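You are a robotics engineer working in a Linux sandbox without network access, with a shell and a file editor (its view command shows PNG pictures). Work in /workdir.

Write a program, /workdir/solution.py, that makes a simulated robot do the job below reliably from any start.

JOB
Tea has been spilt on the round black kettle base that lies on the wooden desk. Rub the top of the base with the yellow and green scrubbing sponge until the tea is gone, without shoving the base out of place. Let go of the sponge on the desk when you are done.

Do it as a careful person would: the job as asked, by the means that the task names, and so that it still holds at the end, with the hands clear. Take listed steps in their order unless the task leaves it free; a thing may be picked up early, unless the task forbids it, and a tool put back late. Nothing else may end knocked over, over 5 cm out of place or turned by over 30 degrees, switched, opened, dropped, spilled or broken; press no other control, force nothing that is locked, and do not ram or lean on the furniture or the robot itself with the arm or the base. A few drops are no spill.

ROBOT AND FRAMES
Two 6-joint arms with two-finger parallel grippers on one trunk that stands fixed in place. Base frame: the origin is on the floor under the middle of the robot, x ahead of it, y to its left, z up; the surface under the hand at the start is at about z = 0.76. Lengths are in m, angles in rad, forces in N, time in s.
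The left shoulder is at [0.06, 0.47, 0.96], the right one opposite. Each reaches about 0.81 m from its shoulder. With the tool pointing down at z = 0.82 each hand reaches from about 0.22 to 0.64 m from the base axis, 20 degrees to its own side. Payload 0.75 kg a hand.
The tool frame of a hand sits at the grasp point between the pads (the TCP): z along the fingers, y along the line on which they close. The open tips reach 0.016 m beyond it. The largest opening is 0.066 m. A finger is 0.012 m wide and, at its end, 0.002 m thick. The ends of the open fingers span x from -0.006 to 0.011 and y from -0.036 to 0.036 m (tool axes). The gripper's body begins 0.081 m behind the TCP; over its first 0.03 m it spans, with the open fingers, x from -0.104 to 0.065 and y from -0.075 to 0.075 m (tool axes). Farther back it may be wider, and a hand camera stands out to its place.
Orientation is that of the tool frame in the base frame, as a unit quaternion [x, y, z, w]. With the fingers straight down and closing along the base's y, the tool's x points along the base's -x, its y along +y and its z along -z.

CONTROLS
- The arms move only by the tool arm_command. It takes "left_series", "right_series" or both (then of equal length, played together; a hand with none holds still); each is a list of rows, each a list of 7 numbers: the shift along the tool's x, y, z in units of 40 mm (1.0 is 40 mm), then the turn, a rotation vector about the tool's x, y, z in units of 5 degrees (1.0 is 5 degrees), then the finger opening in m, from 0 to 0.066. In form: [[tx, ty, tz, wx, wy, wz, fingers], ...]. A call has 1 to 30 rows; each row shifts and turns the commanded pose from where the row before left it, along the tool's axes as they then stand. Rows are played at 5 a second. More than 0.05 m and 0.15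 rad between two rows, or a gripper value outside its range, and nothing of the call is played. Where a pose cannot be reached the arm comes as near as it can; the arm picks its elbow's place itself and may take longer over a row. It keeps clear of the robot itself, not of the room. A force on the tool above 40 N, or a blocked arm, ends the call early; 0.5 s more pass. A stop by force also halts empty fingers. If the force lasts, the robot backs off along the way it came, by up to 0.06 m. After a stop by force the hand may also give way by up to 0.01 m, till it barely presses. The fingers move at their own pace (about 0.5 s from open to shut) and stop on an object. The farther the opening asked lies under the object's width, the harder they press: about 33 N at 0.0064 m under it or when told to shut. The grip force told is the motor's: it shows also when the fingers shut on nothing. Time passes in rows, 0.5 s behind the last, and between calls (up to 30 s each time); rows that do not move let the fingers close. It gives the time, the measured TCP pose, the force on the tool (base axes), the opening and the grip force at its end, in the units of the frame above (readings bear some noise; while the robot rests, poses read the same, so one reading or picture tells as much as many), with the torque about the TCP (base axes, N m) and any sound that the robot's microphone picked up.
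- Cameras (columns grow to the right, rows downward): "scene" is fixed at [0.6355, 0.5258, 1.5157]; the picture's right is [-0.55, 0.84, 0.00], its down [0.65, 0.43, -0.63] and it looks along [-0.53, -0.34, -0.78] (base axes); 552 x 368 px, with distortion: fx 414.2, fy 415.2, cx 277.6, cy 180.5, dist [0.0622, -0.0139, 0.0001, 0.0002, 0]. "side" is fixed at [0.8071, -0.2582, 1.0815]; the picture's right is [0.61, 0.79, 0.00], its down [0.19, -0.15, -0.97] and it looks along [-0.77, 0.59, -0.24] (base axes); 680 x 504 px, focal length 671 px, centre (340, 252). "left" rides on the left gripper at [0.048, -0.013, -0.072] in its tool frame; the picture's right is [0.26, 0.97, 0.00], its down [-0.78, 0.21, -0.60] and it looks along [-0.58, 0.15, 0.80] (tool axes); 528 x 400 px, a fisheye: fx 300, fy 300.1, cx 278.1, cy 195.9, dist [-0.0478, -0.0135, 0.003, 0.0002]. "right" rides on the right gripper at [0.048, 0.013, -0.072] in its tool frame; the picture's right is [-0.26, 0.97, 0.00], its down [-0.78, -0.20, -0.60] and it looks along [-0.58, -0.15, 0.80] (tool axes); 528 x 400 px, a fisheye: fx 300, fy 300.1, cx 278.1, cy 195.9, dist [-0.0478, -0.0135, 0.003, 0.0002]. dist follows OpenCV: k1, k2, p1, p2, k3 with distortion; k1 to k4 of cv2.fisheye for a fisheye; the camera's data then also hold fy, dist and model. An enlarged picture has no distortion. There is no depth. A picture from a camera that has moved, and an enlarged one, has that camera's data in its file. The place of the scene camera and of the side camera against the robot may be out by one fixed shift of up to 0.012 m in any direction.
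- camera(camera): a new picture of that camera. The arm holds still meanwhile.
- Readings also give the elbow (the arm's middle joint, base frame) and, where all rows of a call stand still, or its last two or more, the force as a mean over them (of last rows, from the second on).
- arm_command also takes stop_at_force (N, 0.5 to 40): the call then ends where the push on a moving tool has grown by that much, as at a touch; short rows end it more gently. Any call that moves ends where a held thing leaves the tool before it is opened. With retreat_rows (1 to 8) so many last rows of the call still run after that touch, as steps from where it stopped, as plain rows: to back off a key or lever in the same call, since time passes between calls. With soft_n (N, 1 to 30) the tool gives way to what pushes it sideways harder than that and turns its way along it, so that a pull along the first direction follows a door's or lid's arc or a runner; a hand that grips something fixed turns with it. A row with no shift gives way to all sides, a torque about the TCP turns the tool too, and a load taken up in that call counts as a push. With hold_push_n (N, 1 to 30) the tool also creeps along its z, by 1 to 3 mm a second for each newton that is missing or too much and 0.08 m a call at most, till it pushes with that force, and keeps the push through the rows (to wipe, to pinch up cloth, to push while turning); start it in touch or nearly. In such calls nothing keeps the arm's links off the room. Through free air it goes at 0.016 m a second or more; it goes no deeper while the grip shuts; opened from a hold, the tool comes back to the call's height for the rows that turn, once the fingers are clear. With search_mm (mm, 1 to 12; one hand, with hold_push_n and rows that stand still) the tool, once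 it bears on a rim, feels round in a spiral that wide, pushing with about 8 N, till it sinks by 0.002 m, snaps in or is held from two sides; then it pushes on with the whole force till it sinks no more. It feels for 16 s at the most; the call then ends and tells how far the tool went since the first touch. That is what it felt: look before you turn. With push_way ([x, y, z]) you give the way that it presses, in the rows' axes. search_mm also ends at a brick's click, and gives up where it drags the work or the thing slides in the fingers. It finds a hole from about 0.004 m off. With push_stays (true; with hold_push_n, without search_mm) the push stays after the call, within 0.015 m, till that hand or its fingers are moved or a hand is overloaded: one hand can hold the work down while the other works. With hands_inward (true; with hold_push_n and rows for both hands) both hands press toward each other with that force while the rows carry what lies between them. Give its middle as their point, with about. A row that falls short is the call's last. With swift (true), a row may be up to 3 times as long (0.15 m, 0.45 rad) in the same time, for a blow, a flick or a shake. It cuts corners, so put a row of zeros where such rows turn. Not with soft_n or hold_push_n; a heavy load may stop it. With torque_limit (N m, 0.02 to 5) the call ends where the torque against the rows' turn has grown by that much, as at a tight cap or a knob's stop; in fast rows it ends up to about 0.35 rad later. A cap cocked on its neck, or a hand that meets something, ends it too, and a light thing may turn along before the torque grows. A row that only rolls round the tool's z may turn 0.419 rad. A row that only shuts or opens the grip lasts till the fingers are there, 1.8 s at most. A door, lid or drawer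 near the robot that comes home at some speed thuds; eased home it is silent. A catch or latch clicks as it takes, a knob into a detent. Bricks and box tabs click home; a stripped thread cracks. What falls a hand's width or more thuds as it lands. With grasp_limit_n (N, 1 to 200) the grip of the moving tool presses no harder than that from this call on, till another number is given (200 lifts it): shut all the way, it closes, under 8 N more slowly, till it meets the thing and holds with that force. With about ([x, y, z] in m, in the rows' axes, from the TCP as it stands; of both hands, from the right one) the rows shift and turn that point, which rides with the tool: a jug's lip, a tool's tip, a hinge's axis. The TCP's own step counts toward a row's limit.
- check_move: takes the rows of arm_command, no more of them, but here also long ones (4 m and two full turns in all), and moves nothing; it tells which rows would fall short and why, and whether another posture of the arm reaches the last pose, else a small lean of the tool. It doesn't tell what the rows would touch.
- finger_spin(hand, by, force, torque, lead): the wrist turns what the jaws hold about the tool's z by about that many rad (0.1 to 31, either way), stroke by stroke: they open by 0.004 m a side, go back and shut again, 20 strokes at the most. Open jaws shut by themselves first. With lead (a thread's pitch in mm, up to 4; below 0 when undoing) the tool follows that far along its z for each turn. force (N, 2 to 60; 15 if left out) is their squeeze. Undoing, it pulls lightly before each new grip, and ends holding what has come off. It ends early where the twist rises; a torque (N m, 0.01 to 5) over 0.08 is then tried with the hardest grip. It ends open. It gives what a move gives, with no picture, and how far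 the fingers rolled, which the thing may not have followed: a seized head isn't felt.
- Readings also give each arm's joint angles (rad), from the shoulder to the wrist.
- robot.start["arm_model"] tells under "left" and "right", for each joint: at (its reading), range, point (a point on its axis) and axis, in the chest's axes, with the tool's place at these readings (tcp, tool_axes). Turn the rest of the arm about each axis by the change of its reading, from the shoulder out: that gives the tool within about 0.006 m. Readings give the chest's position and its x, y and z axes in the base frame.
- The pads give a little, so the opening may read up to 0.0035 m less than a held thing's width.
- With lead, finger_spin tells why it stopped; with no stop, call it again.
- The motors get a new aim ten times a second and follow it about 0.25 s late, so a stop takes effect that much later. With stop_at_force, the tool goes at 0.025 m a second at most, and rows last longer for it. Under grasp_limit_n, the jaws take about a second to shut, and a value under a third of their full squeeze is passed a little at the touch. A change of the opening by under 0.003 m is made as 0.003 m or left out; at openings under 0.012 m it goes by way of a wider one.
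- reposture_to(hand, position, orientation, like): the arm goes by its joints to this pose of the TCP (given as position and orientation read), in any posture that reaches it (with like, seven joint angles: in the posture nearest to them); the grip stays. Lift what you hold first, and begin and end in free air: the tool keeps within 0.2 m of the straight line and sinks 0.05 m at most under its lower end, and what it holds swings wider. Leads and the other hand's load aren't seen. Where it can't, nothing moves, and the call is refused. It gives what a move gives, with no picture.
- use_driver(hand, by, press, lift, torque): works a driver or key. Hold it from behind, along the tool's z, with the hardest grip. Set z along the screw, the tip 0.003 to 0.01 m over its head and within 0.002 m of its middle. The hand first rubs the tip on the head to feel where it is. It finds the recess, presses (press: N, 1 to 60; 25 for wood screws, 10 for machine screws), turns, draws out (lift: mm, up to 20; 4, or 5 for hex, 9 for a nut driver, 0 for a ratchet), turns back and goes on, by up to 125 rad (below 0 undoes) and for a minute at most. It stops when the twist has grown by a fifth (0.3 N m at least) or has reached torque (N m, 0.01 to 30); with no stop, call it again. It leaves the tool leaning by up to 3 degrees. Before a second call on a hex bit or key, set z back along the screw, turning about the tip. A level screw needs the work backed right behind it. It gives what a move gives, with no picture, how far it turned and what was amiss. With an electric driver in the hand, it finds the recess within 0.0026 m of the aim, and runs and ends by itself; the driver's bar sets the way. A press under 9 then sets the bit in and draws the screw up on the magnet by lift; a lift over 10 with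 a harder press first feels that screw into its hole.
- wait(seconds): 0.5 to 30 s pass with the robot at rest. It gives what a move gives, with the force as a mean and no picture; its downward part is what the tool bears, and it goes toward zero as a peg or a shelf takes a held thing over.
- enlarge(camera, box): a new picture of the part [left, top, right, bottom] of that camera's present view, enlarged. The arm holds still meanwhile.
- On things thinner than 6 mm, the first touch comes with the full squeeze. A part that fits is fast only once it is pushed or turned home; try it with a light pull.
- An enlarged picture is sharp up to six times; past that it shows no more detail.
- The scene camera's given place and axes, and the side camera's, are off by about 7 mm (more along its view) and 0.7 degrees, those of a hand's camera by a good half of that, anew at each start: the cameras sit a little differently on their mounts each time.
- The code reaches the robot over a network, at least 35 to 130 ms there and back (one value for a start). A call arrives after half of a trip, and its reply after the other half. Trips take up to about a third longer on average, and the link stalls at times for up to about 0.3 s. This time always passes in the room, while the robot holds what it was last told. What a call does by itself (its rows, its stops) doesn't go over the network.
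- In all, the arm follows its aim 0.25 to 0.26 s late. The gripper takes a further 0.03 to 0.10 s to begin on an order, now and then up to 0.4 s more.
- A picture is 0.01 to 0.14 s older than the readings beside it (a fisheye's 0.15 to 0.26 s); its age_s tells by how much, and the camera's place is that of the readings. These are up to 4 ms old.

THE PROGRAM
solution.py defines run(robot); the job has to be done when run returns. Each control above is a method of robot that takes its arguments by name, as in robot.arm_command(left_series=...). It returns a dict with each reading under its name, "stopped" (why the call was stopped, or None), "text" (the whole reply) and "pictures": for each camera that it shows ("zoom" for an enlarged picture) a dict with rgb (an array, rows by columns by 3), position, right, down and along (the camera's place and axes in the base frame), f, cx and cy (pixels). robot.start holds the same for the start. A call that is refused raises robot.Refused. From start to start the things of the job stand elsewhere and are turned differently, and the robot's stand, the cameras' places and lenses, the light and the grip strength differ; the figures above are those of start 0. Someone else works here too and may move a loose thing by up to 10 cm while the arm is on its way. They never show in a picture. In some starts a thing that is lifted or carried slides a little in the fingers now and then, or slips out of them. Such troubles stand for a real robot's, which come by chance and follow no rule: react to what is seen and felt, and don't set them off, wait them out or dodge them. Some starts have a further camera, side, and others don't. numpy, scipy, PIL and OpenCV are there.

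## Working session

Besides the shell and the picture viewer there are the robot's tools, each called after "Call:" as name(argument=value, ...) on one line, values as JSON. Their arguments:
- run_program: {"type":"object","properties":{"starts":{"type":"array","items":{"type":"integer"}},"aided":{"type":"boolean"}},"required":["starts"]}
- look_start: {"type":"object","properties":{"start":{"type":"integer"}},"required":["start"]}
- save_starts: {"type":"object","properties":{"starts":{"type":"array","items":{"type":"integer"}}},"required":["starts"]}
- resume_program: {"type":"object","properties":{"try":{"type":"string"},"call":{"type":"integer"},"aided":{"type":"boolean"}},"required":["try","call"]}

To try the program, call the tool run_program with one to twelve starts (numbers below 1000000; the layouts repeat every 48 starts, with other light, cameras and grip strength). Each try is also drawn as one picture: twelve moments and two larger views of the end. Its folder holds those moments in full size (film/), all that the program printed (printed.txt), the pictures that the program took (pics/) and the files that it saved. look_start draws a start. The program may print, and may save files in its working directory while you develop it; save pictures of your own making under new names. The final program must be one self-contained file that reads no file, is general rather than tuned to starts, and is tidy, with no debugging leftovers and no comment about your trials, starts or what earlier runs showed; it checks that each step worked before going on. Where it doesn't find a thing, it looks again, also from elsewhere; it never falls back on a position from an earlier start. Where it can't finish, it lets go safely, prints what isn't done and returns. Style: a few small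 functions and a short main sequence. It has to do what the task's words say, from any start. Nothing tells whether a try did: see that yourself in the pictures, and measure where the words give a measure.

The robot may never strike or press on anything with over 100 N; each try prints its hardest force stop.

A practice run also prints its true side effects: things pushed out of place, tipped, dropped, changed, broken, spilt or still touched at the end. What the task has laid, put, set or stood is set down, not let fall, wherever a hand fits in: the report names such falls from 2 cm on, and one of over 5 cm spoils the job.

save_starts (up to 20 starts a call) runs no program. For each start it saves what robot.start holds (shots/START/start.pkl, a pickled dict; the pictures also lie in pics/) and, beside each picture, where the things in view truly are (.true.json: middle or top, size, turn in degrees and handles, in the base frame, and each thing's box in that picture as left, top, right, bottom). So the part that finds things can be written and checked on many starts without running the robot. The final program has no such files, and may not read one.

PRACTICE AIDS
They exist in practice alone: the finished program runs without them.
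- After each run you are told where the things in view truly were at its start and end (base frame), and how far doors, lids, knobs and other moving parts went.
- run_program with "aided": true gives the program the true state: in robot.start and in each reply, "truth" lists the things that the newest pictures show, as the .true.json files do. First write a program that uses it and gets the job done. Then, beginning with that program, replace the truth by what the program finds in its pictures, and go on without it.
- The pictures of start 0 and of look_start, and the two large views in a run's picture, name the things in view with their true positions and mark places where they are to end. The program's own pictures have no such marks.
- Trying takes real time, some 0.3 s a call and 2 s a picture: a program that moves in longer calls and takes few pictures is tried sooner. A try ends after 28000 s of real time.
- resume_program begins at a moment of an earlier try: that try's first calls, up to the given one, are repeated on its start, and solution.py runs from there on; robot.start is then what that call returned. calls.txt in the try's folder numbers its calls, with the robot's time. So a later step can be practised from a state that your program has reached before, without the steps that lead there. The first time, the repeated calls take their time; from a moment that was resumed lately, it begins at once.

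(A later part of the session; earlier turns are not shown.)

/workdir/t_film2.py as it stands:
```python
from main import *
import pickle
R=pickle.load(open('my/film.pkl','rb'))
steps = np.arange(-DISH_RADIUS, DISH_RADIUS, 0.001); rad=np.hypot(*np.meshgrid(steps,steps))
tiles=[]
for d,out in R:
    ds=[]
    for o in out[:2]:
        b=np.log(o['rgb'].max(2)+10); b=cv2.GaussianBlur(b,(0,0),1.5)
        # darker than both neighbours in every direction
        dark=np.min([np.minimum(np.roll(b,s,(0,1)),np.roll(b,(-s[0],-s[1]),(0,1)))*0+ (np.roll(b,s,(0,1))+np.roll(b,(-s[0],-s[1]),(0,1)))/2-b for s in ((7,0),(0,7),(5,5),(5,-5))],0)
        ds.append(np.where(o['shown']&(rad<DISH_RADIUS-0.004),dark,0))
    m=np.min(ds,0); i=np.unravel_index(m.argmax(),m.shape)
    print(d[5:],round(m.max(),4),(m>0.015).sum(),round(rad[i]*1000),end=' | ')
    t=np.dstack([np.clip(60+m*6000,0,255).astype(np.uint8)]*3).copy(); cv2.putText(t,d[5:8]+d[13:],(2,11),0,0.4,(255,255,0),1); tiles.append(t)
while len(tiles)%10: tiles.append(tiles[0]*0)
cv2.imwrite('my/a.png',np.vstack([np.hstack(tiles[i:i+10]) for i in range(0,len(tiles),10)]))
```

View /workdir/my/b.png

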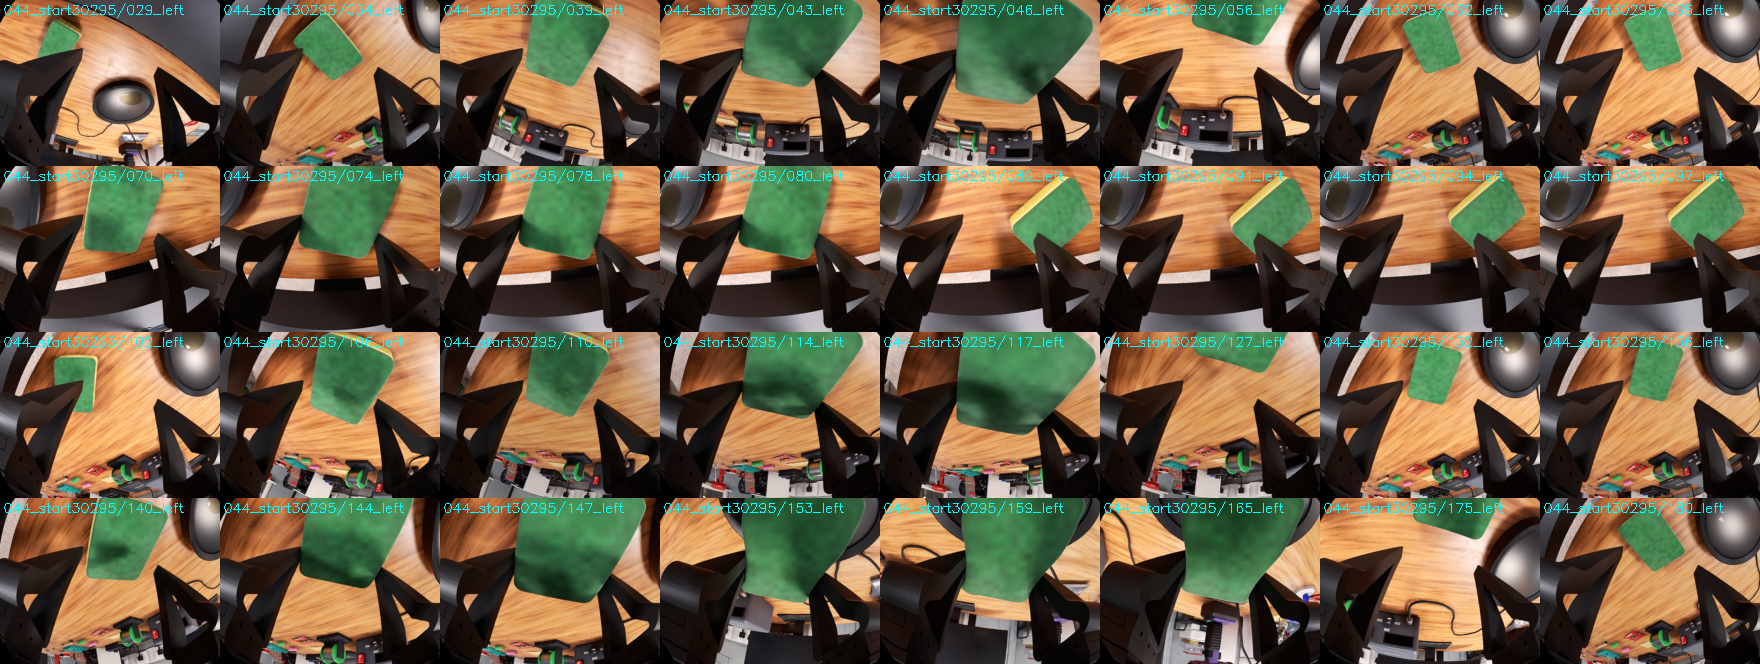

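Call:
run_program(starts=[43213,43550,43887,44224,44561,44898,45235,45572,45909,46248,46589,46927])

```text
start 43213: the program ran to its end; ended at 178 s after 131 calls; force stops 0; side effects: none; picture: runs/045_start43213/film.png
truly, at the start (base frame, m): sponge middle [0.399, -0.05, 0.776]; soldering iron middle [0.541, 0.463, 0.869], turned -6.0 degrees; gooseneck holder middle [0.443, 0.389, 0.801], turned -90.0 degrees; kettle base middle [0.39, 0.12, 0.771], turned -90.0 degrees; soldering station power switch middle [0.56, -0.154, 0.819], turned to -12.0 degrees (shut -12.0, open 12.0); iron cord middle [0.554, 0.127, 0.795]; parts bag middle [0.585, 0.29, 0.77], turned -75.0 degrees; soldering station heat dial middle [0.556, -0.116, 0.788], turned to 0.0 degrees (shut 0.0, open 180.0); cordless drill trigger middle [0.69, 0.357, 0.935], slid to -0.0 (shut 0.0, open 0.008); solder reel middle [0.512, -0.21, 0.796], turned -90.0 degrees; usb stick middle [0.484, 0.449, 0.764], turned 110.0 degrees; cordless drill middle [0.69, 0.334, 0.885], turned 180.0 degrees; small measuring cup middle [0.575, 0.415, 0.785], turned -90.0 degrees; drill chuck middle [0.69, 0.427, 0.982], turned to -0.0 degrees (shut 0.0, open 360.0); soldering station middle [0.623, -0.11, 0.805], turned -90.0 degrees; needle-nose pliers middle [0.406, 0.498, 0.765], turned -140.0 degrees
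truly, at the end (base frame, m): sponge middle [0.32, -0.02, 0.776]; gooseneck holder middle [0.443, 0.389, 0.801], turned -90.0 degrees; soldering iron middle [0.541, 0.463, 0.869], turned -6.0 degrees; needle-nose pliers middle [0.406, 0.498, 0.765], turned -140.0 degrees; flux brush middle [0.465, -0.51, 0.769], turned -90.0 degrees; usb stick middle [0.484, 0.449, 0.764], turned 110.0 degrees; lithium cell middle [0.498, -0.431, 0.769], turned -85.0 degrees; test cradle clamp middle [0.55, -0.543, 0.847], turned to 105.0 degrees (shut 0.0, open 105.0); driver board middle [0.505, -0.31, 0.764], turned -82.0 degrees; iron stand middle [0.553, 0.518, 0.826], turned -90.0 degrees; small measuring cup middle [0.575, 0.415, 0.785], turned -90.0 degrees; lithium cell middle [0.56, -0.441, 0.769], turned -85.0 degrees; grey tool tub middle [0.662, 0.575, 0.988], turned -90.0 degrees; solder reel middle [0.512, -0.21, 0.796], turned -90.0 degrees; kettle base middle [0.39, 0.12, 0.771], turned -90.0 degrees; small top drawer middle [0.654, 0.575, 0.903], slid to 0.0 (shut 0.0, open 0.085)
truly, parts that move: soldering station power switch turns from -12 (shut) to 12 (open) degrees: -12 at the start, -12 to -12 on the way, -12 at the end; soldering station heat dial turns from 0 (shut) to 180 (open) degrees: 0 at the start, 0 to 0 on the way, 0 at the end; cordless drill trigger slides from 0 (shut) to 8 (open) mm: -0 at the start, -0 to -0 on the way, -0 at the end; drill chuck turns from 0 (shut) to 360 (open) degrees: -0 at the start, -0 to -0 on the way, -0 at the end; test cradle clamp turns from 0 (shut) to 105 (open) degrees: 105 at the start, 105 to 105 on the way, 105 at the end; small top drawer slides from 0 (shut) to 85 (open) mm: 0 at the start, 0 to 0 on the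 way, 0 at the end
The tea is gone and the sponge lies on the desk.

start 43550: the program ran to its end; ended at 163 s after 126 calls; force stops 0; side effects: none; picture: runs/045_start43550/film.png
truly, at the start (base frame, m): sponge middle [0.366, -0.042, 0.776]; soldering iron middle [0.541, 0.463, 0.869], turned -6.0 degrees; gooseneck holder middle [0.443, 0.389, 0.801], turned -90.0 degrees; parts bag middle [0.585, 0.29, 0.77], turned -75.0 degrees; cordless drill trigger middle [0.69, 0.357, 0.935], slid to -0.0 (shut 0.0, open 0.008); usb stick middle [0.484, 0.449, 0.764], turned 110.0 degrees; iron cord middle [0.554, 0.127, 0.795]; small measuring cup middle [0.575, 0.415, 0.785], turned -90.0 degrees; kettle base middle [0.39, 0.12, 0.771], turned -90.0 degrees; cordless drill middle [0.69, 0.334, 0.885], turned 180.0 degrees; soldering station power switch middle [0.56, -0.154, 0.819], turned to -12.0 degrees (shut -12.0, open 12.0); drill chuck middle [0.69, 0.427, 0.982], turned to -0.0 degrees (shut 0.0, open 360.0); soldering station heat dial middle [0.556, -0.116, 0.788], turned to 0.0 degrees (shut 0.0, open 180.0); solder reel middle [0.512, -0.21, 0.796], turned -90.0 degrees; screwdriver middle [0.617, 0.506, 1.055], turned -90.0 degrees; needle-nose pliers middle [0.406, 0.498, 0.765], turned -140.0 degrees
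truly, at the end (base frame, m): sponge middle [0.267, -0.057, 0.776]; soldering iron middle [0.541, 0.463, 0.869], turned -6.0 degrees; gooseneck holder middle [0.443, 0.389, 0.801], turned -90.0 degrees; needle-nose pliers middle [0.406, 0.498, 0.765], turned -140.0 degrees; screwdriver middle [0.617, 0.506, 1.055], turned -90.0 degrees; flux brush middle [0.465, -0.51, 0.769], turned -90.0 degrees; usb stick middle [0.484, 0.449, 0.764], turned 110.0 degrees; lithium cell middle [0.498, -0.431, 0.769], turned -85.0 degrees; test cradle clamp middle [0.55, -0.543, 0.847], turned to 105.0 degrees (shut 0.0, open 105.0); driver board middle [0.505, -0.31, 0.764], turned -82.0 degrees; lithium cell middle [0.56, -0.441, 0.769], turned -85.0 degrees; iron stand middle [0.553, 0.518, 0.826], turned -90.0 degrees; small measuring cup middle [0.575, 0.415, 0.785], turned -90.0 degrees; drill chuck middle [0.69, 0.427, 0.982], turned to -0.0 degrees (shut 0.0, open 360.0); solder reel middle [0.512, -0.21, 0.796], turned -90.0 degrees; grey tool tub middle [0.662, 0.575, 0.988], turned -90.0 degrees
truly, parts that move: cordless drill trigger slides from 0 (shut) to 8 (open) mm: -0 at the start, -0 to -0 on the way, -0 at the end; soldering station power switch turns from -12 (shut) to 12 (open) degrees: -12 at the start, -12 to -12 on the way, -12 at the end; drill chuck turns from 0 (shut) to 360 (open) degrees: -0 at the start, -0 to -0 on the way, -0 at the end; soldering station heat dial turns from 0 (shut) to 180 (open) degrees: 0 at the start, 0 to 0 on the way, 0 at the end; test cradle clamp turns from 0 (shut) to 105 (open) degrees: 105 at the start, 105 to 105 on the way, 105 at the end
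The tea is gone and the sponge lies on the desk.

start 43887: the program ran to its end; ended at 177 s after 129 calls; force stops 0; side effects: none; picture: runs/045_start43887/film.png
truly, at the start (base frame, m): sponge middle [0.358, -0.091, 0.776]; kettle base middle [0.39, 0.12, 0.771], turned -90.0 degrees; soldering station power switch middle [0.56, -0.154, 0.819], turned to -12.0 degrees (shut -12.0, open 12.0); solder reel middle [0.512, -0.21, 0.796], turned -90.0 degrees; soldering station heat dial middle [0.556, -0.116, 0.788], turned to 0.0 degrees (shut 0.0, open 180.0); iron cord middle [0.554, 0.128, 0.795]; driver board middle [0.505, -0.31, 0.764], turned -82.0 degrees; soldering station middle [0.623, -0.11, 0.805], turned -90.0 degrees; gooseneck holder middle [0.443, 0.389, 0.801], turned -90.0 degrees; soldering iron middle [0.541, 0.463, 0.869], turned -6.0 degrees; parts bag middle [0.585, 0.29, 0.77], turned -75.0 degrees; plywood tag middle [0.595, -0.32, 0.762], turned -96.0 degrees; lithium cell middle [0.498, -0.431, 0.769], turned -85.0 degrees; cordless drill trigger middle [0.69, 0.357, 0.935], slid to -0.0 (shut 0.0, open 0.008); usb stick middle [0.484, 0.449, 0.764], turned 110.0 degrees; cordless drill middle [0.69, 0.334, 0.885], turned 180.0 degrees
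truly, at the end (base frame, m): sponge middle [0.316, -0.033, 0.776]; gooseneck holder middle [0.443, 0.389, 0.801], turned -90.0 degrees; soldering iron middle [0.541, 0.463, 0.869], turned -6.0 degrees; needle-nose pliers middle [0.406, 0.498, 0.765], turned -140.0 degrees; screwdriver middle [0.616, 0.506, 1.055], turned -90.0 degrees; flux brush middle [0.465, -0.51, 0.769], turned -90.0 degrees; usb stick middle [0.484, 0.449, 0.764], turned 110.0 degrees; lithium cell middle [0.498, -0.431, 0.769], turned -85.0 degrees; paint marker middle [0.616, 0.547, 1.021], turned -90.0 degrees; test cradle clamp middle [0.55, -0.543, 0.847], turned to 105.0 degrees (shut 0.0, open 105.0); needle-nose pliers middle [0.607, 0.585, 1.026], turned -88.0 degrees; driver board middle [0.505, -0.31, 0.764], turned -82.0 degrees; iron stand middle [0.553, 0.518, 0.826], turned -90.0 degrees; needle-nose pliers middle [0.617, 0.635, 1.025], turned -90.0 degrees; small measuring cup middle [0.575, 0.415, 0.785], turned -90.0 degrees; lithium cell middle [0.561, -0.441, 0.769], turned -85.0 degrees
truly, parts that move: soldering station power switch turns from -12 (shut) to 12 (open) degrees: -12 at the start, -12 to -12 on the way, -12 at the end; soldering station heat dial turns from 0 (shut) to 180 (open) degrees: 0 at the start, 0 to 0 on the way, 0 at the end; cordless drill trigger slides from 0 (shut) to 8 (open) mm: -0 at the start, -0 to -0 on the way, -0 at the end; test cradle clamp turns from 0 (shut) to 105 (open) degrees: 105 at the start, 105 to 105 on the way, 105 at the end; drill chuck turns from 0 (shut) to 360 (open) degrees: -0 at the start, -0 to -0 on the way, -0 at the end; small top drawer slides from 0 (shut) to 85 (open) mm: 0 at the start, 0 to 0 on the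 way, 0 at the end
The tea is gone and the sponge lies on the desk.

start 44224: the program ran to its end; ended at 172 s after 125 calls; force stops 0; side effects: none; picture: runs/045_start44224/film.png
truly, at the start (base frame, m): sponge middle [0.334, -0.165, 0.776]; kettle base middle [0.44, 0.07, 0.771], turned -90.0 degrees; solder reel middle [0.562, -0.26, 0.796], turned -90.0 degrees; soldering station power switch middle [0.61, -0.204, 0.819], turned to -12.0 degrees (shut -12.0, open 12.0); driver board middle [0.555, -0.36, 0.764], turned -82.0 degrees; soldering station heat dial middle [0.606, -0.166, 0.788], turned to 0.0 degrees (shut 0.0, open 180.0); iron cord middle [0.604, 0.078, 0.795]; soldering station middle [0.673, -0.16, 0.805], turned -90.0 degrees; lithium cell middle [0.548, -0.481, 0.769], turned -85.0 degrees; plywood tag middle [0.645, -0.37, 0.762], turned -96.0 degrees; gooseneck holder middle [0.493, 0.339, 0.801], turned -90.0 degrees; parts bag middle [0.635, 0.24, 0.77], turned -75.0 degrees; lithium cell middle [0.611, -0.491, 0.769], turned -85.0 degrees; flux brush middle [0.515, -0.56, 0.769], turned -90.0 degrees; soldering iron middle [0.591, 0.413, 0.869], turned -6.0 degrees; usb stick middle [0.534, 0.399, 0.764], turned 110.0 degrees
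truly, at the end (base frame, m): sponge middle [0.326, 0.205, 0.776]; needle-nose pliers middle [0.456, 0.448, 0.765], turned -140.0 degrees; gooseneck holder middle [0.493, 0.339, 0.801], turned -90.0 degrees; soldering iron middle [0.591, 0.413, 0.869], turned -6.0 degrees; usb stick middle [0.534, 0.399, 0.764], turned 110.0 degrees; screwdriver middle [0.666, 0.456, 1.055], turned -90.0 degrees; flux brush middle [0.515, -0.56, 0.769], turned -90.0 degrees; needle-nose pliers middle [0.657, 0.535, 1.026], turned -88.0 degrees; lithium cell middle [0.548, -0.481, 0.769], turned -85.0 degrees; paint marker middle [0.666, 0.497, 1.021], turned -90.0 degrees; driver board middle [0.555, -0.36, 0.764], turned -82.0 degrees; test cradle clamp middle [0.6, -0.593, 0.847], turned to 105.0 degrees (shut 0.0, open 105.0); needle-nose pliers middle [0.667, 0.585, 1.025], turned -90.0 degrees; iron stand middle [0.603, 0.468, 0.826], turned -90.0 degrees; solder reel middle [0.562, -0.26, 0.796], turned -90.0 degrees; screwdriver middle [0.714, 0.463, 1.036], turned -90.0 degrees
truly, parts that move: soldering station power switch turns from -12 (shut) to 12 (open) degrees: -12 at the start, -12 to -12 on the way, -12 at the end; soldering station heat dial turns from 0 (shut) to 180 (open) degrees: 0 at the start, 0 to 0 on the way, 0 at the end; test cradle clamp turns from 0 (shut) to 105 (open) degrees: 105 at the start, 105 to 105 on the way, 105 at the end; cordless drill trigger slides from 0 (shut) to 8 (open) mm: -0 at the start, -0 to -0 on the way, -0 at the end; drill chuck turns from 0 (shut) to 360 (open) degrees: -0 at the start, -0 to -0 on the way, -0 at the end; small middle drawer slides from 0 (shut) to 85 (open) mm: 0 at the start, 0 to 0 on the way, 0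 at the end
The tea is gone and the sponge lies on the desk.

start 44561: the program ran to its end; ended at 195 s after 134 calls; force stops 0; side effects: none; picture: runs/045_start44561/film.png
truly, at the start (base frame, m): sponge middle [0.306, -0.206, 0.776]; kettle base middle [0.39, 0.12, 0.771], turned -90.0 degrees; iron cord middle [0.554, 0.128, 0.795]; solder reel middle [0.512, -0.21, 0.796], turned -90.0 degrees; soldering station power switch middle [0.56, -0.154, 0.819], turned to -12.0 degrees (shut -12.0, open 12.0); driver board middle [0.505, -0.31, 0.764], turned -82.0 degrees; soldering station heat dial middle [0.556, -0.116, 0.788], turned to 0.0 degrees (shut 0.0, open 180.0); lithium cell middle [0.498, -0.431, 0.769], turned -85.0 degrees; plywood tag middle [0.595, -0.32, 0.762], turned -96.0 degrees; flux brush middle [0.465, -0.51, 0.769], turned -90.0 degrees; soldering station middle [0.623, -0.11, 0.805], turned -90.0 degrees; lithium cell middle [0.561, -0.441, 0.769], turned -85.0 degrees; parts bag middle [0.585, 0.29, 0.77], turned -75.0 degrees; test cradle clamp middle [0.55, -0.543, 0.847], turned to 105.0 degrees (shut 0.0, open 105.0); gooseneck holder middle [0.443, 0.389, 0.801], turned -90.0 degrees; soldering iron middle [0.541, 0.463, 0.869], turned -6.0 degrees
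truly, at the end (base frame, m): sponge middle [0.343, -0.02, 0.776]; gooseneck holder middle [0.443, 0.389, 0.801], turned -90.0 degrees; soldering iron middle [0.541, 0.463, 0.869], turned -6.0 degrees; needle-nose pliers middle [0.406, 0.498, 0.765], turned -140.0 degrees; flux brush middle [0.465, -0.51, 0.769], turned -90.0 degrees; screwdriver middle [0.616, 0.506, 1.055], turned -90.0 degrees; usb stick middle [0.484, 0.449, 0.764], turned 110.0 degrees; lithium cell middle [0.498, -0.431, 0.769], turned -85.0 degrees; test cradle clamp middle [0.55, -0.543, 0.847], turned to 105.0 degrees (shut 0.0, open 105.0); paint marker middle [0.616, 0.547, 1.021], turned -90.0 degrees; needle-nose pliers middle [0.607, 0.585, 1.026], turned -88.0 degrees; driver board middle [0.505, -0.31, 0.764], turned -82.0 degrees; lithium cell middle [0.561, -0.441, 0.769], turned -85.0 degrees; screwdriver middle [0.664, 0.513, 1.036], turned -90.0 degrees; iron stand middle [0.553, 0.518, 0.826], turned -90.0 degrees; small measuring cup middle [0.575, 0.415, 0.785], turned -90.0 degrees
truly, parts that move: soldering station power switch turns from -12 (shut) to 12 (open) degrees: -12 at the start, -12 to -12 on the way, -12 at the end; soldering station heat dial turns from 0 (shut) to 180 (open) degrees: 0 at the start, 0 to 0 on the way, 0 at the end; test cradle clamp turns from 0 (shut) to 105 (open) degrees: 105 at the start, 105 to 105 on the way, 105 at the end; cordless drill trigger slides from 0 (shut) to 8 (open) mm: -0 at the start, -0 to -0 on the way, -0 at the end; drill chuck turns from 0 (shut) to 360 (open) degrees: -0 at the start, -0 to -0 on the way, -0 at the end
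The tea is gone and the sponge lies on the desk.

start 44898: the program ran to its end; ended at 179 s after 126 calls; force stops 0; side effects: none; picture: runs/045_start44898/film.png
truly, at the start (base frame, m): sponge middle [0.358, -0.047, 0.776]; soldering station power switch middle [0.56, -0.104, 0.819], turned to -12.0 degrees (shut -12.0, open 12.0); kettle base middle [0.39, 0.17, 0.771], turned -90.0 degrees; solder reel middle [0.512, -0.16, 0.796], turned -90.0 degrees; soldering station heat dial middle [0.556, -0.066, 0.788], turned to 0.0 degrees (shut 0.0, open 180.0); driver board middle [0.505, -0.26, 0.764], turned -82.0 degrees; iron cord middle [0.554, 0.177, 0.795]; soldering station middle [0.623, -0.06, 0.805], turned -90.0 degrees; plywood tag middle [0.595, -0.27, 0.762], turned -96.0 degrees; lithium cell middle [0.498, -0.381, 0.769], turned -85.0 degrees; gooseneck holder middle [0.443, 0.439, 0.801], turned -90.0 degrees; soldering iron middle [0.541, 0.513, 0.869], turned -6.0 degrees; parts bag middle [0.585, 0.34, 0.77], turned -75.0 degrees
truly, at the end (base frame, m): sponge middle [0.359, 0.025, 0.776]; gooseneck holder middle [0.443, 0.439, 0.801], turned -90.0 degrees; soldering iron middle [0.541, 0.513, 0.869], turned -6.0 degrees; needle-nose pliers middle [0.406, 0.548, 0.765], turned -140.0 degrees; flux brush middle [0.465, -0.46, 0.769], turned -90.0 degrees; test cradle clamp middle [0.55, -0.493, 0.847], turned to 105.0 degrees (shut 0.0, open 105.0); usb stick middle [0.484, 0.499, 0.764], turned 110.0 degrees; lithium cell middle [0.498, -0.381, 0.769], turned -85.0 degrees; kettle base middle [0.39, 0.17, 0.771], turned -90.0 degrees; small measuring cup middle [0.575, 0.465, 0.785], turned -90.0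 degrees; lithium cell middle [0.56, -0.391, 0.769], turned -85.0 degrees; driver board middle [0.505, -0.26, 0.764], turned -82.0 degrees; iron stand middle [0.553, 0.568, 0.826], turned -90.0 degrees; test cradle middle [0.555, -0.56, 0.776], turned -90.0 degrees; parts bag middle [0.585, 0.34, 0.77], turned -75.0 degrees; black banana plug middle [0.593, -0.54, 0.793], turned -90.0 degrees
truly, parts that move: soldering station power switch turns from -12 (shut) to 12 (open) degrees: -12 at the start, -12 to -12 on the way, -12 at the end; soldering station heat dial turns from 0 (shut) to 180 (open) degrees: 0 at the start, 0 to 0 on the way, 0 at the end; cordless drill trigger slides from 0 (shut) to 8 (open) mm: -0 at the start, -0 to -0 on the way, -0 at the end; test cradle clamp turns from 0 (shut) to 105 (open) degrees: 105 at the start, 105 to 105 on the way, 105 at the end
The tea is gone and the sponge lies on the desk.

start 45235: the program ran to its end; ended at 176 s after 126 calls; force stops 0; side effects: none; picture: runs/045_start45235/film.png
truly, at the start (base frame, m): sponge middle [0.334, -0.169, 0.776]; kettle base middle [0.44, 0.17, 0.771], turned -90.0 degrees; iron cord middle [0.604, 0.177, 0.795]; solder reel middle [0.562, -0.16, 0.796], turned -90.0 degrees; soldering station power switch middle [0.61, -0.104, 0.819], turned to -12.0 degrees (shut -12.0, open 12.0); soldering station heat dial middle [0.606, -0.066, 0.788], turned to 0.0 degrees (shut 0.0, open 180.0); driver board middle [0.555, -0.26, 0.764], turned -82.0 degrees; gooseneck holder middle [0.493, 0.439, 0.801], turned -90.0 degrees; parts bag middle [0.635, 0.34, 0.77], turned -75.0 degrees; soldering station middle [0.673, -0.06, 0.805], turned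 -90.0 degrees; lithium cell middle [0.548, -0.381, 0.769], turned -85.0 degrees
truly, at the end (base frame, m): sponge middle [0.377, 0.007, 0.776]; gooseneck holder middle [0.493, 0.439, 0.801], turned -90.0 degrees; soldering iron middle [0.591, 0.513, 0.869], turned -6.0 degrees; needle-nose pliers middle [0.456, 0.548, 0.765], turned -140.0 degrees; flux brush middle [0.515, -0.46, 0.769], turned -90.0 degrees; usb stick middle [0.534, 0.499, 0.764], turned 110.0 degrees; test cradle clamp middle [0.6, -0.493, 0.847], turned to 105.0 degrees (shut 0.0, open 105.0); lithium cell middle [0.548, -0.381, 0.769], turned -85.0 degrees; kettle base middle [0.44, 0.17, 0.771], turned -90.0 degrees; driver board middle [0.555, -0.26, 0.764], turned -82.0 degrees; small measuring cup middle [0.625, 0.465, 0.785], turned -90.0 degrees; lithium cell middle [0.61, -0.391, 0.769], turned -85.0 degrees
truly, parts that move: soldering station power switch turns from -12 (shut) to 12 (open) degrees: -12 at the start, -12 to -12 on the way, -12 at the end; soldering station heat dial turns from 0 (shut) to 180 (open) degrees: 0 at the start, 0 to 0 on the way, 0 at the end; test cradle clamp turns from 0 (shut) to 105 (open) degrees: 105 at the start, 105 to 105 on the way, 105 at the end; cordless drill trigger slides from 0 (shut) to 8 (open) mm: -0 at the start, -0 to -0 on the way, -0 at the end
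The tea is gone and the sponge lies on the desk.

start 45572: the program ran to its end; ended at 190 s after 129 calls; force stops 0; side effects: none; picture: runs/045_start45572/film.png
truly, at the start (base frame, m): sponge middle [0.348, -0.136, 0.776]; kettle base middle [0.39, 0.17, 0.771], turned -90.0 degrees; iron cord middle [0.554, 0.177, 0.795]; soldering station power switch middle [0.56, -0.104, 0.819], turned to -12.0 degrees (shut -12.0, open 12.0); solder reel middle [0.512, -0.16, 0.796], turned -90.0 degrees; soldering station heat dial middle [0.556, -0.066, 0.788], turned to 0.0 degrees (shut 0.0, open 180.0); parts bag middle [0.585, 0.34, 0.77], turned -75.0 degrees; driver board middle [0.505, -0.26, 0.764], turned -82.0 degrees; gooseneck holder middle [0.443, 0.439, 0.801], turned -90.0 degrees; soldering iron middle [0.541, 0.513, 0.869], turned -6.0 degrees; soldering station middle [0.623, -0.06, 0.805], turned -90.0 degrees; cordless drill middle [0.69, 0.384, 0.885], turned 180.0 degrees; cordless drill trigger middle [0.69, 0.407, 0.935], slid to -0.0 (shut 0.0, open 0.008); plywood tag middle [0.595, -0.27, 0.762], turned -96.0 degrees; small measuring cup middle [0.575, 0.465, 0.785], turned -90.0 degrees; usb stick middle [0.484, 0.499, 0.764], turned 110.0 degrees
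truly, at the end (base frame, m): sponge middle [0.365, 0.004, 0.776]; gooseneck holder middle [0.443, 0.439, 0.801], turned -90.0 degrees; soldering iron middle [0.541, 0.513, 0.869], turned -6.0 degrees; flux brush middle [0.465, -0.46, 0.769], turned -90.0 degrees; needle-nose pliers middle [0.406, 0.548, 0.765], turned -140.0 degrees; test cradle clamp middle [0.55, -0.493, 0.847], turned to 105.0 degrees (shut 0.0, open 105.0); lithium cell middle [0.498, -0.381, 0.769], turned -85.0 degrees; usb stick middle [0.484, 0.499, 0.764], turned 110.0 degrees; kettle base middle [0.39, 0.17, 0.771], turned -90.0 degrees; lithium cell middle [0.56, -0.391, 0.769], turned -85.0 degrees; driver board middle [0.505, -0.26, 0.764], turned -82.0 degrees; small measuring cup middle [0.575, 0.465, 0.785], turned -90.0 degrees; iron stand middle [0.553, 0.568, 0.826], turned -90.0 degrees; test cradle middle [0.555, -0.56, 0.776], turned -90.0 degrees; black banana plug middle [0.593, -0.54, 0.793], turned -90.0 degrees; parts bag middle [0.585, 0.34, 0.77], turned -75.0 degrees
truly, parts that move: soldering station power switch turns from -12 (shut) to 12 (open) degrees: -12 at the start, -12 to -12 on the way, -12 at the end; soldering station heat dial turns from 0 (shut) to 180 (open) degrees: 0 at the start, 0 to 0 on the way, 0 at the end; cordless drill trigger slides from 0 (shut) to 8 (open) mm: -0 at the start, -0 to -0 on the way, -0 at the end; test cradle clamp turns from 0 (shut) to 105 (open) degrees: 105 at the start, 105 to 105 on the way, 105 at the end; drill chuck turns from 0 (shut) to 360 (open) degrees: -0 at the start, -0 to -0 on the way, -0 at the end
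The tea is gone and the sponge lies on the desk.

start 45909: the program ran to its end; ended at 113 s after 92 calls; force stops 0; side effects: none; picture: runs/045_start45909/film.png
truly, at the start (base frame, m): sponge middle [0.346, 0.009, 0.776]; kettle base middle [0.39, 0.17, 0.771], turned -90.0 degrees; gooseneck holder middle [0.443, 0.439, 0.801], turned -90.0 degrees; soldering iron middle [0.541, 0.513, 0.869], turned -6.0 degrees; iron cord middle [0.554, 0.177, 0.795]; parts bag middle [0.585, 0.34, 0.77], turned -75.0 degrees; usb stick middle [0.484, 0.499, 0.764], turned 110.0 degrees; small measuring cup middle [0.575, 0.465, 0.785], turned -90.0 degrees; cordless drill trigger middle [0.69, 0.407, 0.935], slid to -0.0 (shut 0.0, open 0.008); cordless drill middle [0.69, 0.384, 0.885], turned 180.0 degrees; needle-nose pliers middle [0.406, 0.548, 0.765], turned -140.0 degrees; soldering station power switch middle [0.56, -0.104, 0.819], turned to -12.0 degrees (shut -12.0, open 12.0); drill chuck middle [0.69, 0.477, 0.982], turned to -0.0 degrees (shut 0.0, open 360.0); solder reel middle [0.512, -0.16, 0.796], turned -90.0 degrees; soldering station heat dial middle [0.556, -0.066, 0.788], turned to 0.0 degrees (shut 0.0, open 180.0); iron stand middle [0.553, 0.568, 0.826], turned -90.0 degrees
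truly, at the end (base frame, m): sponge middle [0.303, 0.023, 0.776]; gooseneck holder middle [0.443, 0.439, 0.801], turned -90.0 degrees; soldering iron middle [0.541, 0.513, 0.869], turned -6.0 degrees; needle-nose pliers middle [0.406, 0.548, 0.765], turned -140.0 degrees; flux brush middle [0.465, -0.46, 0.769], turned -90.0 degrees; test cradle clamp middle [0.55, -0.493, 0.847], turned to 105.0 degrees (shut 0.0, open 105.0); usb stick middle [0.484, 0.499, 0.764], turned 110.0 degrees; screwdriver middle [0.617, 0.556, 1.055], turned -90.0 degrees; lithium cell middle [0.498, -0.381, 0.769], turned -85.0 degrees; kettle base middle [0.39, 0.17, 0.771], turned -90.0 degrees; driver board middle [0.505, -0.26, 0.764], turned -82.0 degrees; small measuring cup middle [0.575, 0.465, 0.785], turned -90.0 degrees; lithium cell middle [0.56, -0.391, 0.769], turned -85.0 degrees; screwdriver middle [0.664, 0.563, 1.036], turned -90.0 degrees; iron stand middle [0.553, 0.568, 0.826], turned -90.0 degrees; screwdriver middle [0.662, 0.593, 1.034], turned -90.0 degrees
truly, parts that move: cordless drill trigger slides from 0 (shut) to 8 (open) mm: -0 at the start, -0 to -0 on the way, -0 at the end; soldering station power switch turns from -12 (shut) to 12 (open) degrees: -12 at the start, -12 to -12 on the way, -12 at the end; drill chuck turns from 0 (shut) to 360 (open) degrees: -0 at the start, -0 to -0 on the way, -0 at the end; soldering station heat dial turns from 0 (shut) to 180 (open) degrees: 0 at the start, 0 to 0 on the way, 0 at the end; test cradle clamp turns from 0 (shut) to 105 (open) degrees: 105 at the start, 105 to 105 on the way, 105 at the end
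The tea is gone and the sponge lies on the desk.

start 46248: the program ran to its end; ended at 178 s after 128 calls; force stops 0; side effects: none; picture: runs/045_start46248/film.png
truly, at the start (base frame, m): sponge middle [0.426, -0.098, 0.776]; kettle base middle [0.44, 0.17, 0.771], turned -90.0 degrees; solder reel middle [0.562, -0.16, 0.796], turned -90.0 degrees; iron cord middle [0.604, 0.177, 0.795]; soldering station power switch middle [0.61, -0.104, 0.819], turned to -12.0 degrees (shut -12.0, open 12.0); driver board middle [0.555, -0.26, 0.764], turned -82.0 degrees; gooseneck holder middle [0.493, 0.439, 0.801], turned -90.0 degrees; soldering station heat dial middle [0.606, -0.066, 0.788], turned to 0.0 degrees (shut 0.0, open 180.0); soldering iron middle [0.591, 0.513, 0.869], turned -6.0 degrees; parts bag middle [0.635, 0.34, 0.77], turned -75.0 degrees; lithium cell middle [0.548, -0.381, 0.769], turned -85.0 degrees; soldering station middle [0.673, -0.06, 0.805], turned -90.0 degrees; plywood tag middle [0.645, -0.27, 0.762], turned -96.0 degrees; flux brush middle [0.515, -0.46, 0.769], turned -90.0 degrees; needle-nose pliers middle [0.456, 0.548, 0.765], turned -140.0 degrees; cordless drill trigger middle [0.74, 0.407, 0.935], slid to -0.0 (shut 0.0, open 0.008)
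truly, at the end (base frame, m): sponge middle [0.393, 0.004, 0.776]; gooseneck holder middle [0.493, 0.439, 0.801], turned -90.0 degrees; soldering iron middle [0.591, 0.513, 0.869], turned -6.0 degrees; needle-nose pliers middle [0.456, 0.548, 0.765], turned -140.0 degrees; flux brush middle [0.515, -0.46, 0.769], turned -90.0 degrees; usb stick middle [0.534, 0.499, 0.764], turned 110.0 degrees; test cradle clamp middle [0.6, -0.493, 0.847], turned to 105.0 degrees (shut 0.0, open 105.0); lithium cell middle [0.548, -0.381, 0.769], turned -85.0 degrees; kettle base middle [0.44, 0.17, 0.771], turned -90.0 degrees; screwdriver middle [0.667, 0.556, 1.055], turned -90.0 degrees; driver board middle [0.555, -0.26, 0.764], turned -82.0 degrees; lithium cell middle [0.61, -0.391, 0.769], turned -85.0 degrees
truly, parts that move: soldering station power switch turns from -12 (shut) to 12 (open) degrees: -12 at the start, -12 to -12 on the way, -12 at the end; soldering station heat dial turns from 0 (shut) to 180 (open) degrees: 0 at the start, 0 to 0 on the way, 0 at the end; cordless drill trigger slides from 0 (shut) to 8 (open) mm: -0 at the start, -0 to -0 on the way, -0 at the end; test cradle clamp turns from 0 (shut) to 105 (open) degrees: 105 at the start, 105 to 105 on the way, 105 at the end
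The tea is gone and the sponge lies on the desk.

start 46589: the program ran to its end; ended at 195 s after 135 calls; force stops 0; side effects: none; picture: runs/045_start46589/film.png
truly, at the start (base frame, m): sponge middle [0.295, -0.126, 0.776]; kettle base middle [0.44, 0.17, 0.771], turned -90.0 degrees; iron cord middle [0.604, 0.177, 0.795]; soldering station heat dial middle [0.606, -0.066, 0.788], turned to 0.0 degrees (shut 0.0, open 180.0); parts bag middle [0.635, 0.34, 0.77], turned -75.0 degrees; gooseneck holder middle [0.493, 0.439, 0.801], turned -90.0 degrees; soldering station power switch middle [0.61, -0.104, 0.819], turned to -12.0 degrees (shut -12.0, open 12.0); soldering iron middle [0.591, 0.513, 0.869], turned -6.0 degrees; soldering station middle [0.673, -0.06, 0.805], turned -90.0 degrees; solder reel middle [0.562, -0.16, 0.796], turned -90.0 degrees; usb stick middle [0.534, 0.499, 0.764], turned 110.0 degrees; cordless drill trigger middle [0.74, 0.407, 0.935], slid to -0.0 (shut 0.0, open 0.008); cordless drill middle [0.74, 0.384, 0.885], turned 180.0 degrees; small measuring cup middle [0.625, 0.465, 0.785], turned -90.0 degrees; driver board middle [0.555, -0.26, 0.764], turned -82.0 degrees
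truly, at the end (base frame, m): sponge middle [0.366, 0.008, 0.776]; gooseneck holder middle [0.493, 0.439, 0.801], turned -90.0 degrees; soldering iron middle [0.591, 0.513, 0.869], turned -6.0 degrees; needle-nose pliers middle [0.456, 0.548, 0.765], turned -140.0 degrees; flux brush middle [0.515, -0.46, 0.769], turned -90.0 degrees; usb stick middle [0.534, 0.499, 0.764], turned 110.0 degrees; test cradle clamp middle [0.6, -0.493, 0.847], turned to 105.0 degrees (shut 0.0, open 105.0); lithium cell middle [0.548, -0.381, 0.769], turned -85.0 degrees; kettle base middle [0.44, 0.17, 0.771], turned -90.0 degrees; driver board middle [0.555, -0.26, 0.764], turned -82.0 degrees; small measuring cup middle [0.625, 0.465, 0.785], turned -90.0 degrees; lithium cell middle [0.61, -0.391, 0.769], turned -85.0 degrees; iron stand middle [0.603, 0.568, 0.826], turned -90.0 degrees
truly, parts that move: soldering station heat dial turns from 0 (shut) to 180 (open) degrees: 0 at the start, 0 to 0 on the way, 0 at the end; soldering station power switch turns from -12 (shut) to 12 (open) degrees: -12 at the start, -12 to -12 on the way, -12 at the end; cordless drill trigger slides from 0 (shut) to 8 (open) mm: -0 at the start, -0 to -0 on the way, -0 at the end; test cradle clamp turns from 0 (shut) to 105 (open) degrees: 105 at the start, 105 to 105 on the way, 105 at the end; drill chuck turns from 0 (shut) to 360 (open) degrees: -0 at the start, -0 to -0 on the way, -0 at the end
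The tea is gone and the sponge lies on the desk.

start 46927: the program ran to its end; ended at 174 s after 125 calls; force stops 0; side effects: none; picture: runs/045_start46927/film.png
truly, at the start (base frame, m): sponge middle [0.305, -0.118, 0.776]; kettle base middle [0.44, 0.17, 0.771], turned -90.0 degrees; iron cord middle [0.604, 0.177, 0.795]; soldering station power switch middle [0.61, -0.104, 0.819], turned to -12.0 degrees (shut -12.0, open 12.0); solder reel middle [0.562, -0.16, 0.796], turned -90.0 degrees; soldering station heat dial middle [0.606, -0.066, 0.788], turned to 0.0 degrees (shut 0.0, open 180.0); gooseneck holder middle [0.493, 0.439, 0.801], turned -90.0 degrees; parts bag middle [0.635, 0.34, 0.77], turned -75.0 degrees; driver board middle [0.555, -0.26, 0.764], turned -82.0 degrees; soldering iron middle [0.591, 0.513, 0.869], turned -6.0 degrees; soldering station middle [0.673, -0.06, 0.805], turned -90.0 degrees; usb stick middle [0.534, 0.499, 0.764], turned 110.0 degrees; small measuring cup middle [0.625, 0.465, 0.785], turned -90.0 degrees; cordless drill trigger middle [0.74, 0.407, 0.935], slid to -0.0 (shut 0.0, open 0.008); plywood tag middle [0.645, -0.27, 0.762], turned -96.0 degrees; cordless drill middle [0.74, 0.384, 0.885], turned 180.0 degrees
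truly, at the end (base frame, m): sponge middle [0.364, 0.012, 0.776]; gooseneck holder middle [0.493, 0.439, 0.801], turned -90.0 degrees; soldering iron middle [0.591, 0.513, 0.869], turned -6.0 degrees; needle-nose pliers middle [0.456, 0.548, 0.765], turned -140.0 degrees; flux brush middle [0.515, -0.46, 0.769], turned -90.0 degrees; test cradle clamp middle [0.6, -0.493, 0.847], turned to 105.0 degrees (shut 0.0, open 105.0); usb stick middle [0.534, 0.499, 0.764], turned 110.0 degrees; lithium cell middle [0.548, -0.381, 0.769], turned -85.0 degrees; kettle base middle [0.44, 0.17, 0.771], turned -90.0 degrees; driver board middle [0.555, -0.26, 0.764], turned -82.0 degrees; lithium cell middle [0.61, -0.391, 0.769], turned -85.0 degrees; small measuring cup middle [0.625, 0.465, 0.785], turned -90.0 degrees
truly, parts that move: soldering station power switch turns from -12 (shut) to 12 (open) degrees: -12 at the start, -12 to -12 on the way, -12 at the end; soldering station heat dial turns from 0 (shut) to 180 (open) degrees: 0 at the start, 0 to 0 on the way, 0 at the end; cordless drill trigger slides from 0 (shut) to 8 (open) mm: -0 at the start, -0 to -0 on the way, -0 at the end; test cradle clamp turns from 0 (shut) to 105 (open) degrees: 105 at the start, 105 to 105 on the way, 105 at the end; drill chuck turns from 0 (shut) to 360 (open) degrees: -0 at the start, -0 to -0 on the way, -0 at the end
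The tea is gone and the sponge lies on the desk.
```

```bash
cd /workdir && cat > verify.sh <<'EOF'
#!/bin/bash
# verify.sh RUN : before/after views of the base and smear maps in my/a.png
cd /workdir; python3 check.py $1 | awk '{printf "%s:%s ", $1, $5} END {print ""}' && cp my/a.png my/b.png && python3 t_film.py $1 && python3 t_film2.py >/dev/null && python3 - <<'PY'
import cv2,numpy as np
a,b=cv2.imread('my/a.png'),cv2.imread('my/b.png')
a=np.hstack([a[:151],a[151:,:302]]) if a.shape[0]>151 else a
a=cv2.resize(a,(b.shape[1],a.shape[0]*b.shape[1]//a.shape[1])); c=np.vstack([b,a]); cv2.imwrite('my/a.png',cv2.resize(c,None,fx=.85,fy=.85,interpolation=cv2.INTER_AREA))
PY
EOF
chmod +x verify.sh; ./verify.sh 045; cmp solution.py my/final_v2.py
```

```text
045_start45909:2.2 045_start44898:0.9 045_start46927:2.1 045_start44224:0.7 045_start43550:2.2 045_start46248:0.7 045_start45235:1.0 045_start43213:1.3 045_start43887:0.6 045_start45572:0.6 045_start44561:0.9 045_start46589:0.5 
12
```

View /workdir/my/a.png

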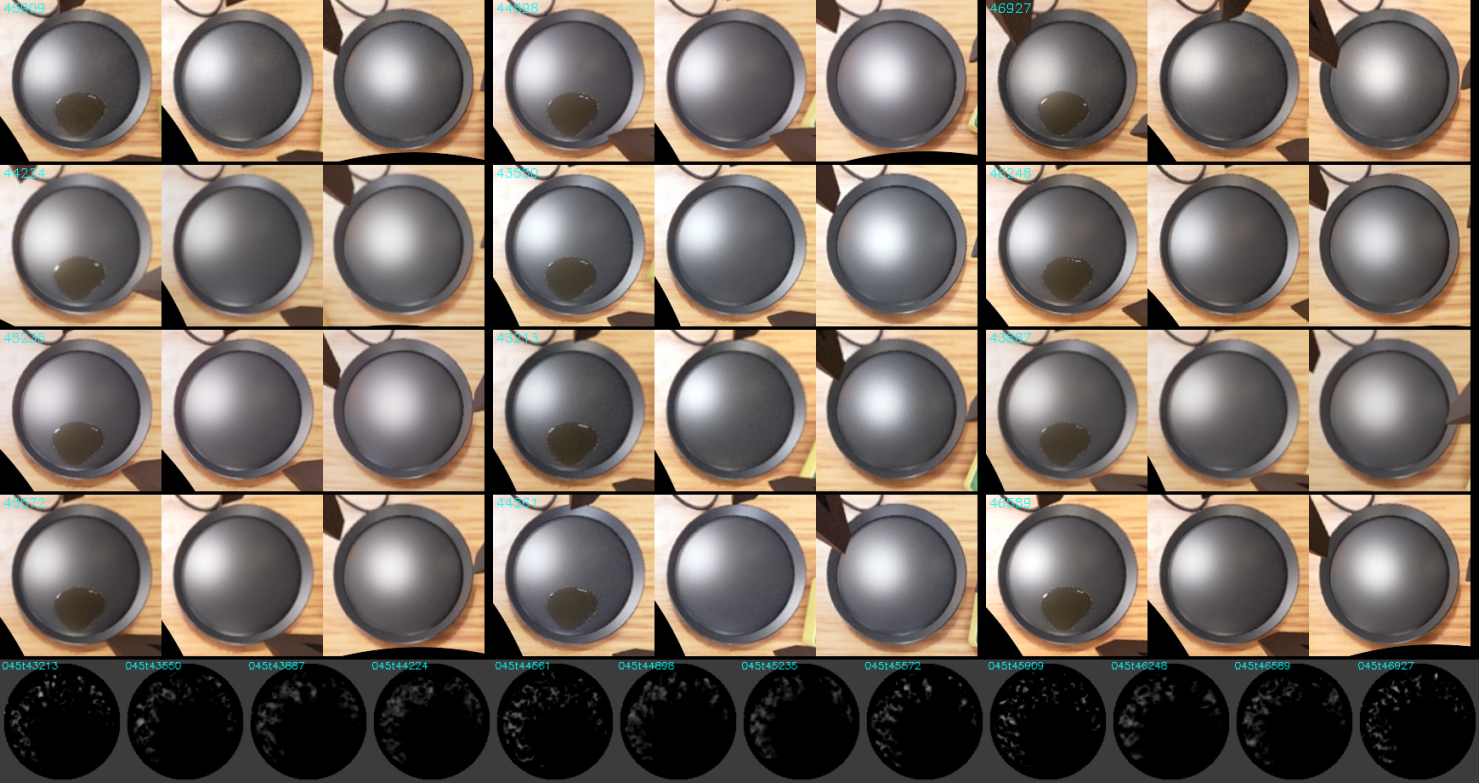

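```bash
cd /workdir && cmp solution.py my/final_v2.py && echo same && wc -l solution.py && cat verify.sh && ls | head -80
```

```text
same
961 solution.py
#!/bin/bash
# verify.sh RUN : before/after views of the base and smear maps in my/a.png
cd /workdir; python3 check.py $1 | awk '{printf "%s:%s ", $1, $5} END {print ""}' && cp my/a.png my/b.png && python3 t_film.py $1 && python3 t_film2.py >/dev/null && python3 - <<'PY'
import cv2,numpy as np
a,b=cv2.imread('my/a.png'),cv2.imread('my/b.png')
a=np.hstack([a[:151],a[151:,:302]]) if a.shape[0]>151 else a
a=cv2.resize(a,(b.shape[1],a.shape[0]*b.shape[1]//a.shape[1])); c=np.vstack([b,a]); cv2.imwrite('my/a.png',cv2.resize(c,None,fx=.85,fy=.85,interpolation=cv2.INTER_AREA))
PY
__pycache__
build.sh
check.py
check2.py
core.py
dbg.py
devarm.py
ed.py
flow.py
geo.py
hooks.py
last.sh
lib_dev.py
log.txt
main.py
mont.py
my
pics
plot.py
rep.py
runs
sheet.py
shots
show0.py
show1.py
solution.py
src
start0
t26.py
t_b2.py
t_bare.py
t_base.py
t_entry.py
t_film.py
t_film2.py
t_free.py
t_glob.py
t_map.py
t_rub.py
t_rub2.py
t_stat.py
t_tea.py
t_vig.py
t_vig2.py
v1.py
v2.py
v3.py
v4.py
v5.py
verify.sh
x1.py
x2.py
x3.py
x4.py
x5.py
x6.py
x7.py
x8.py
```

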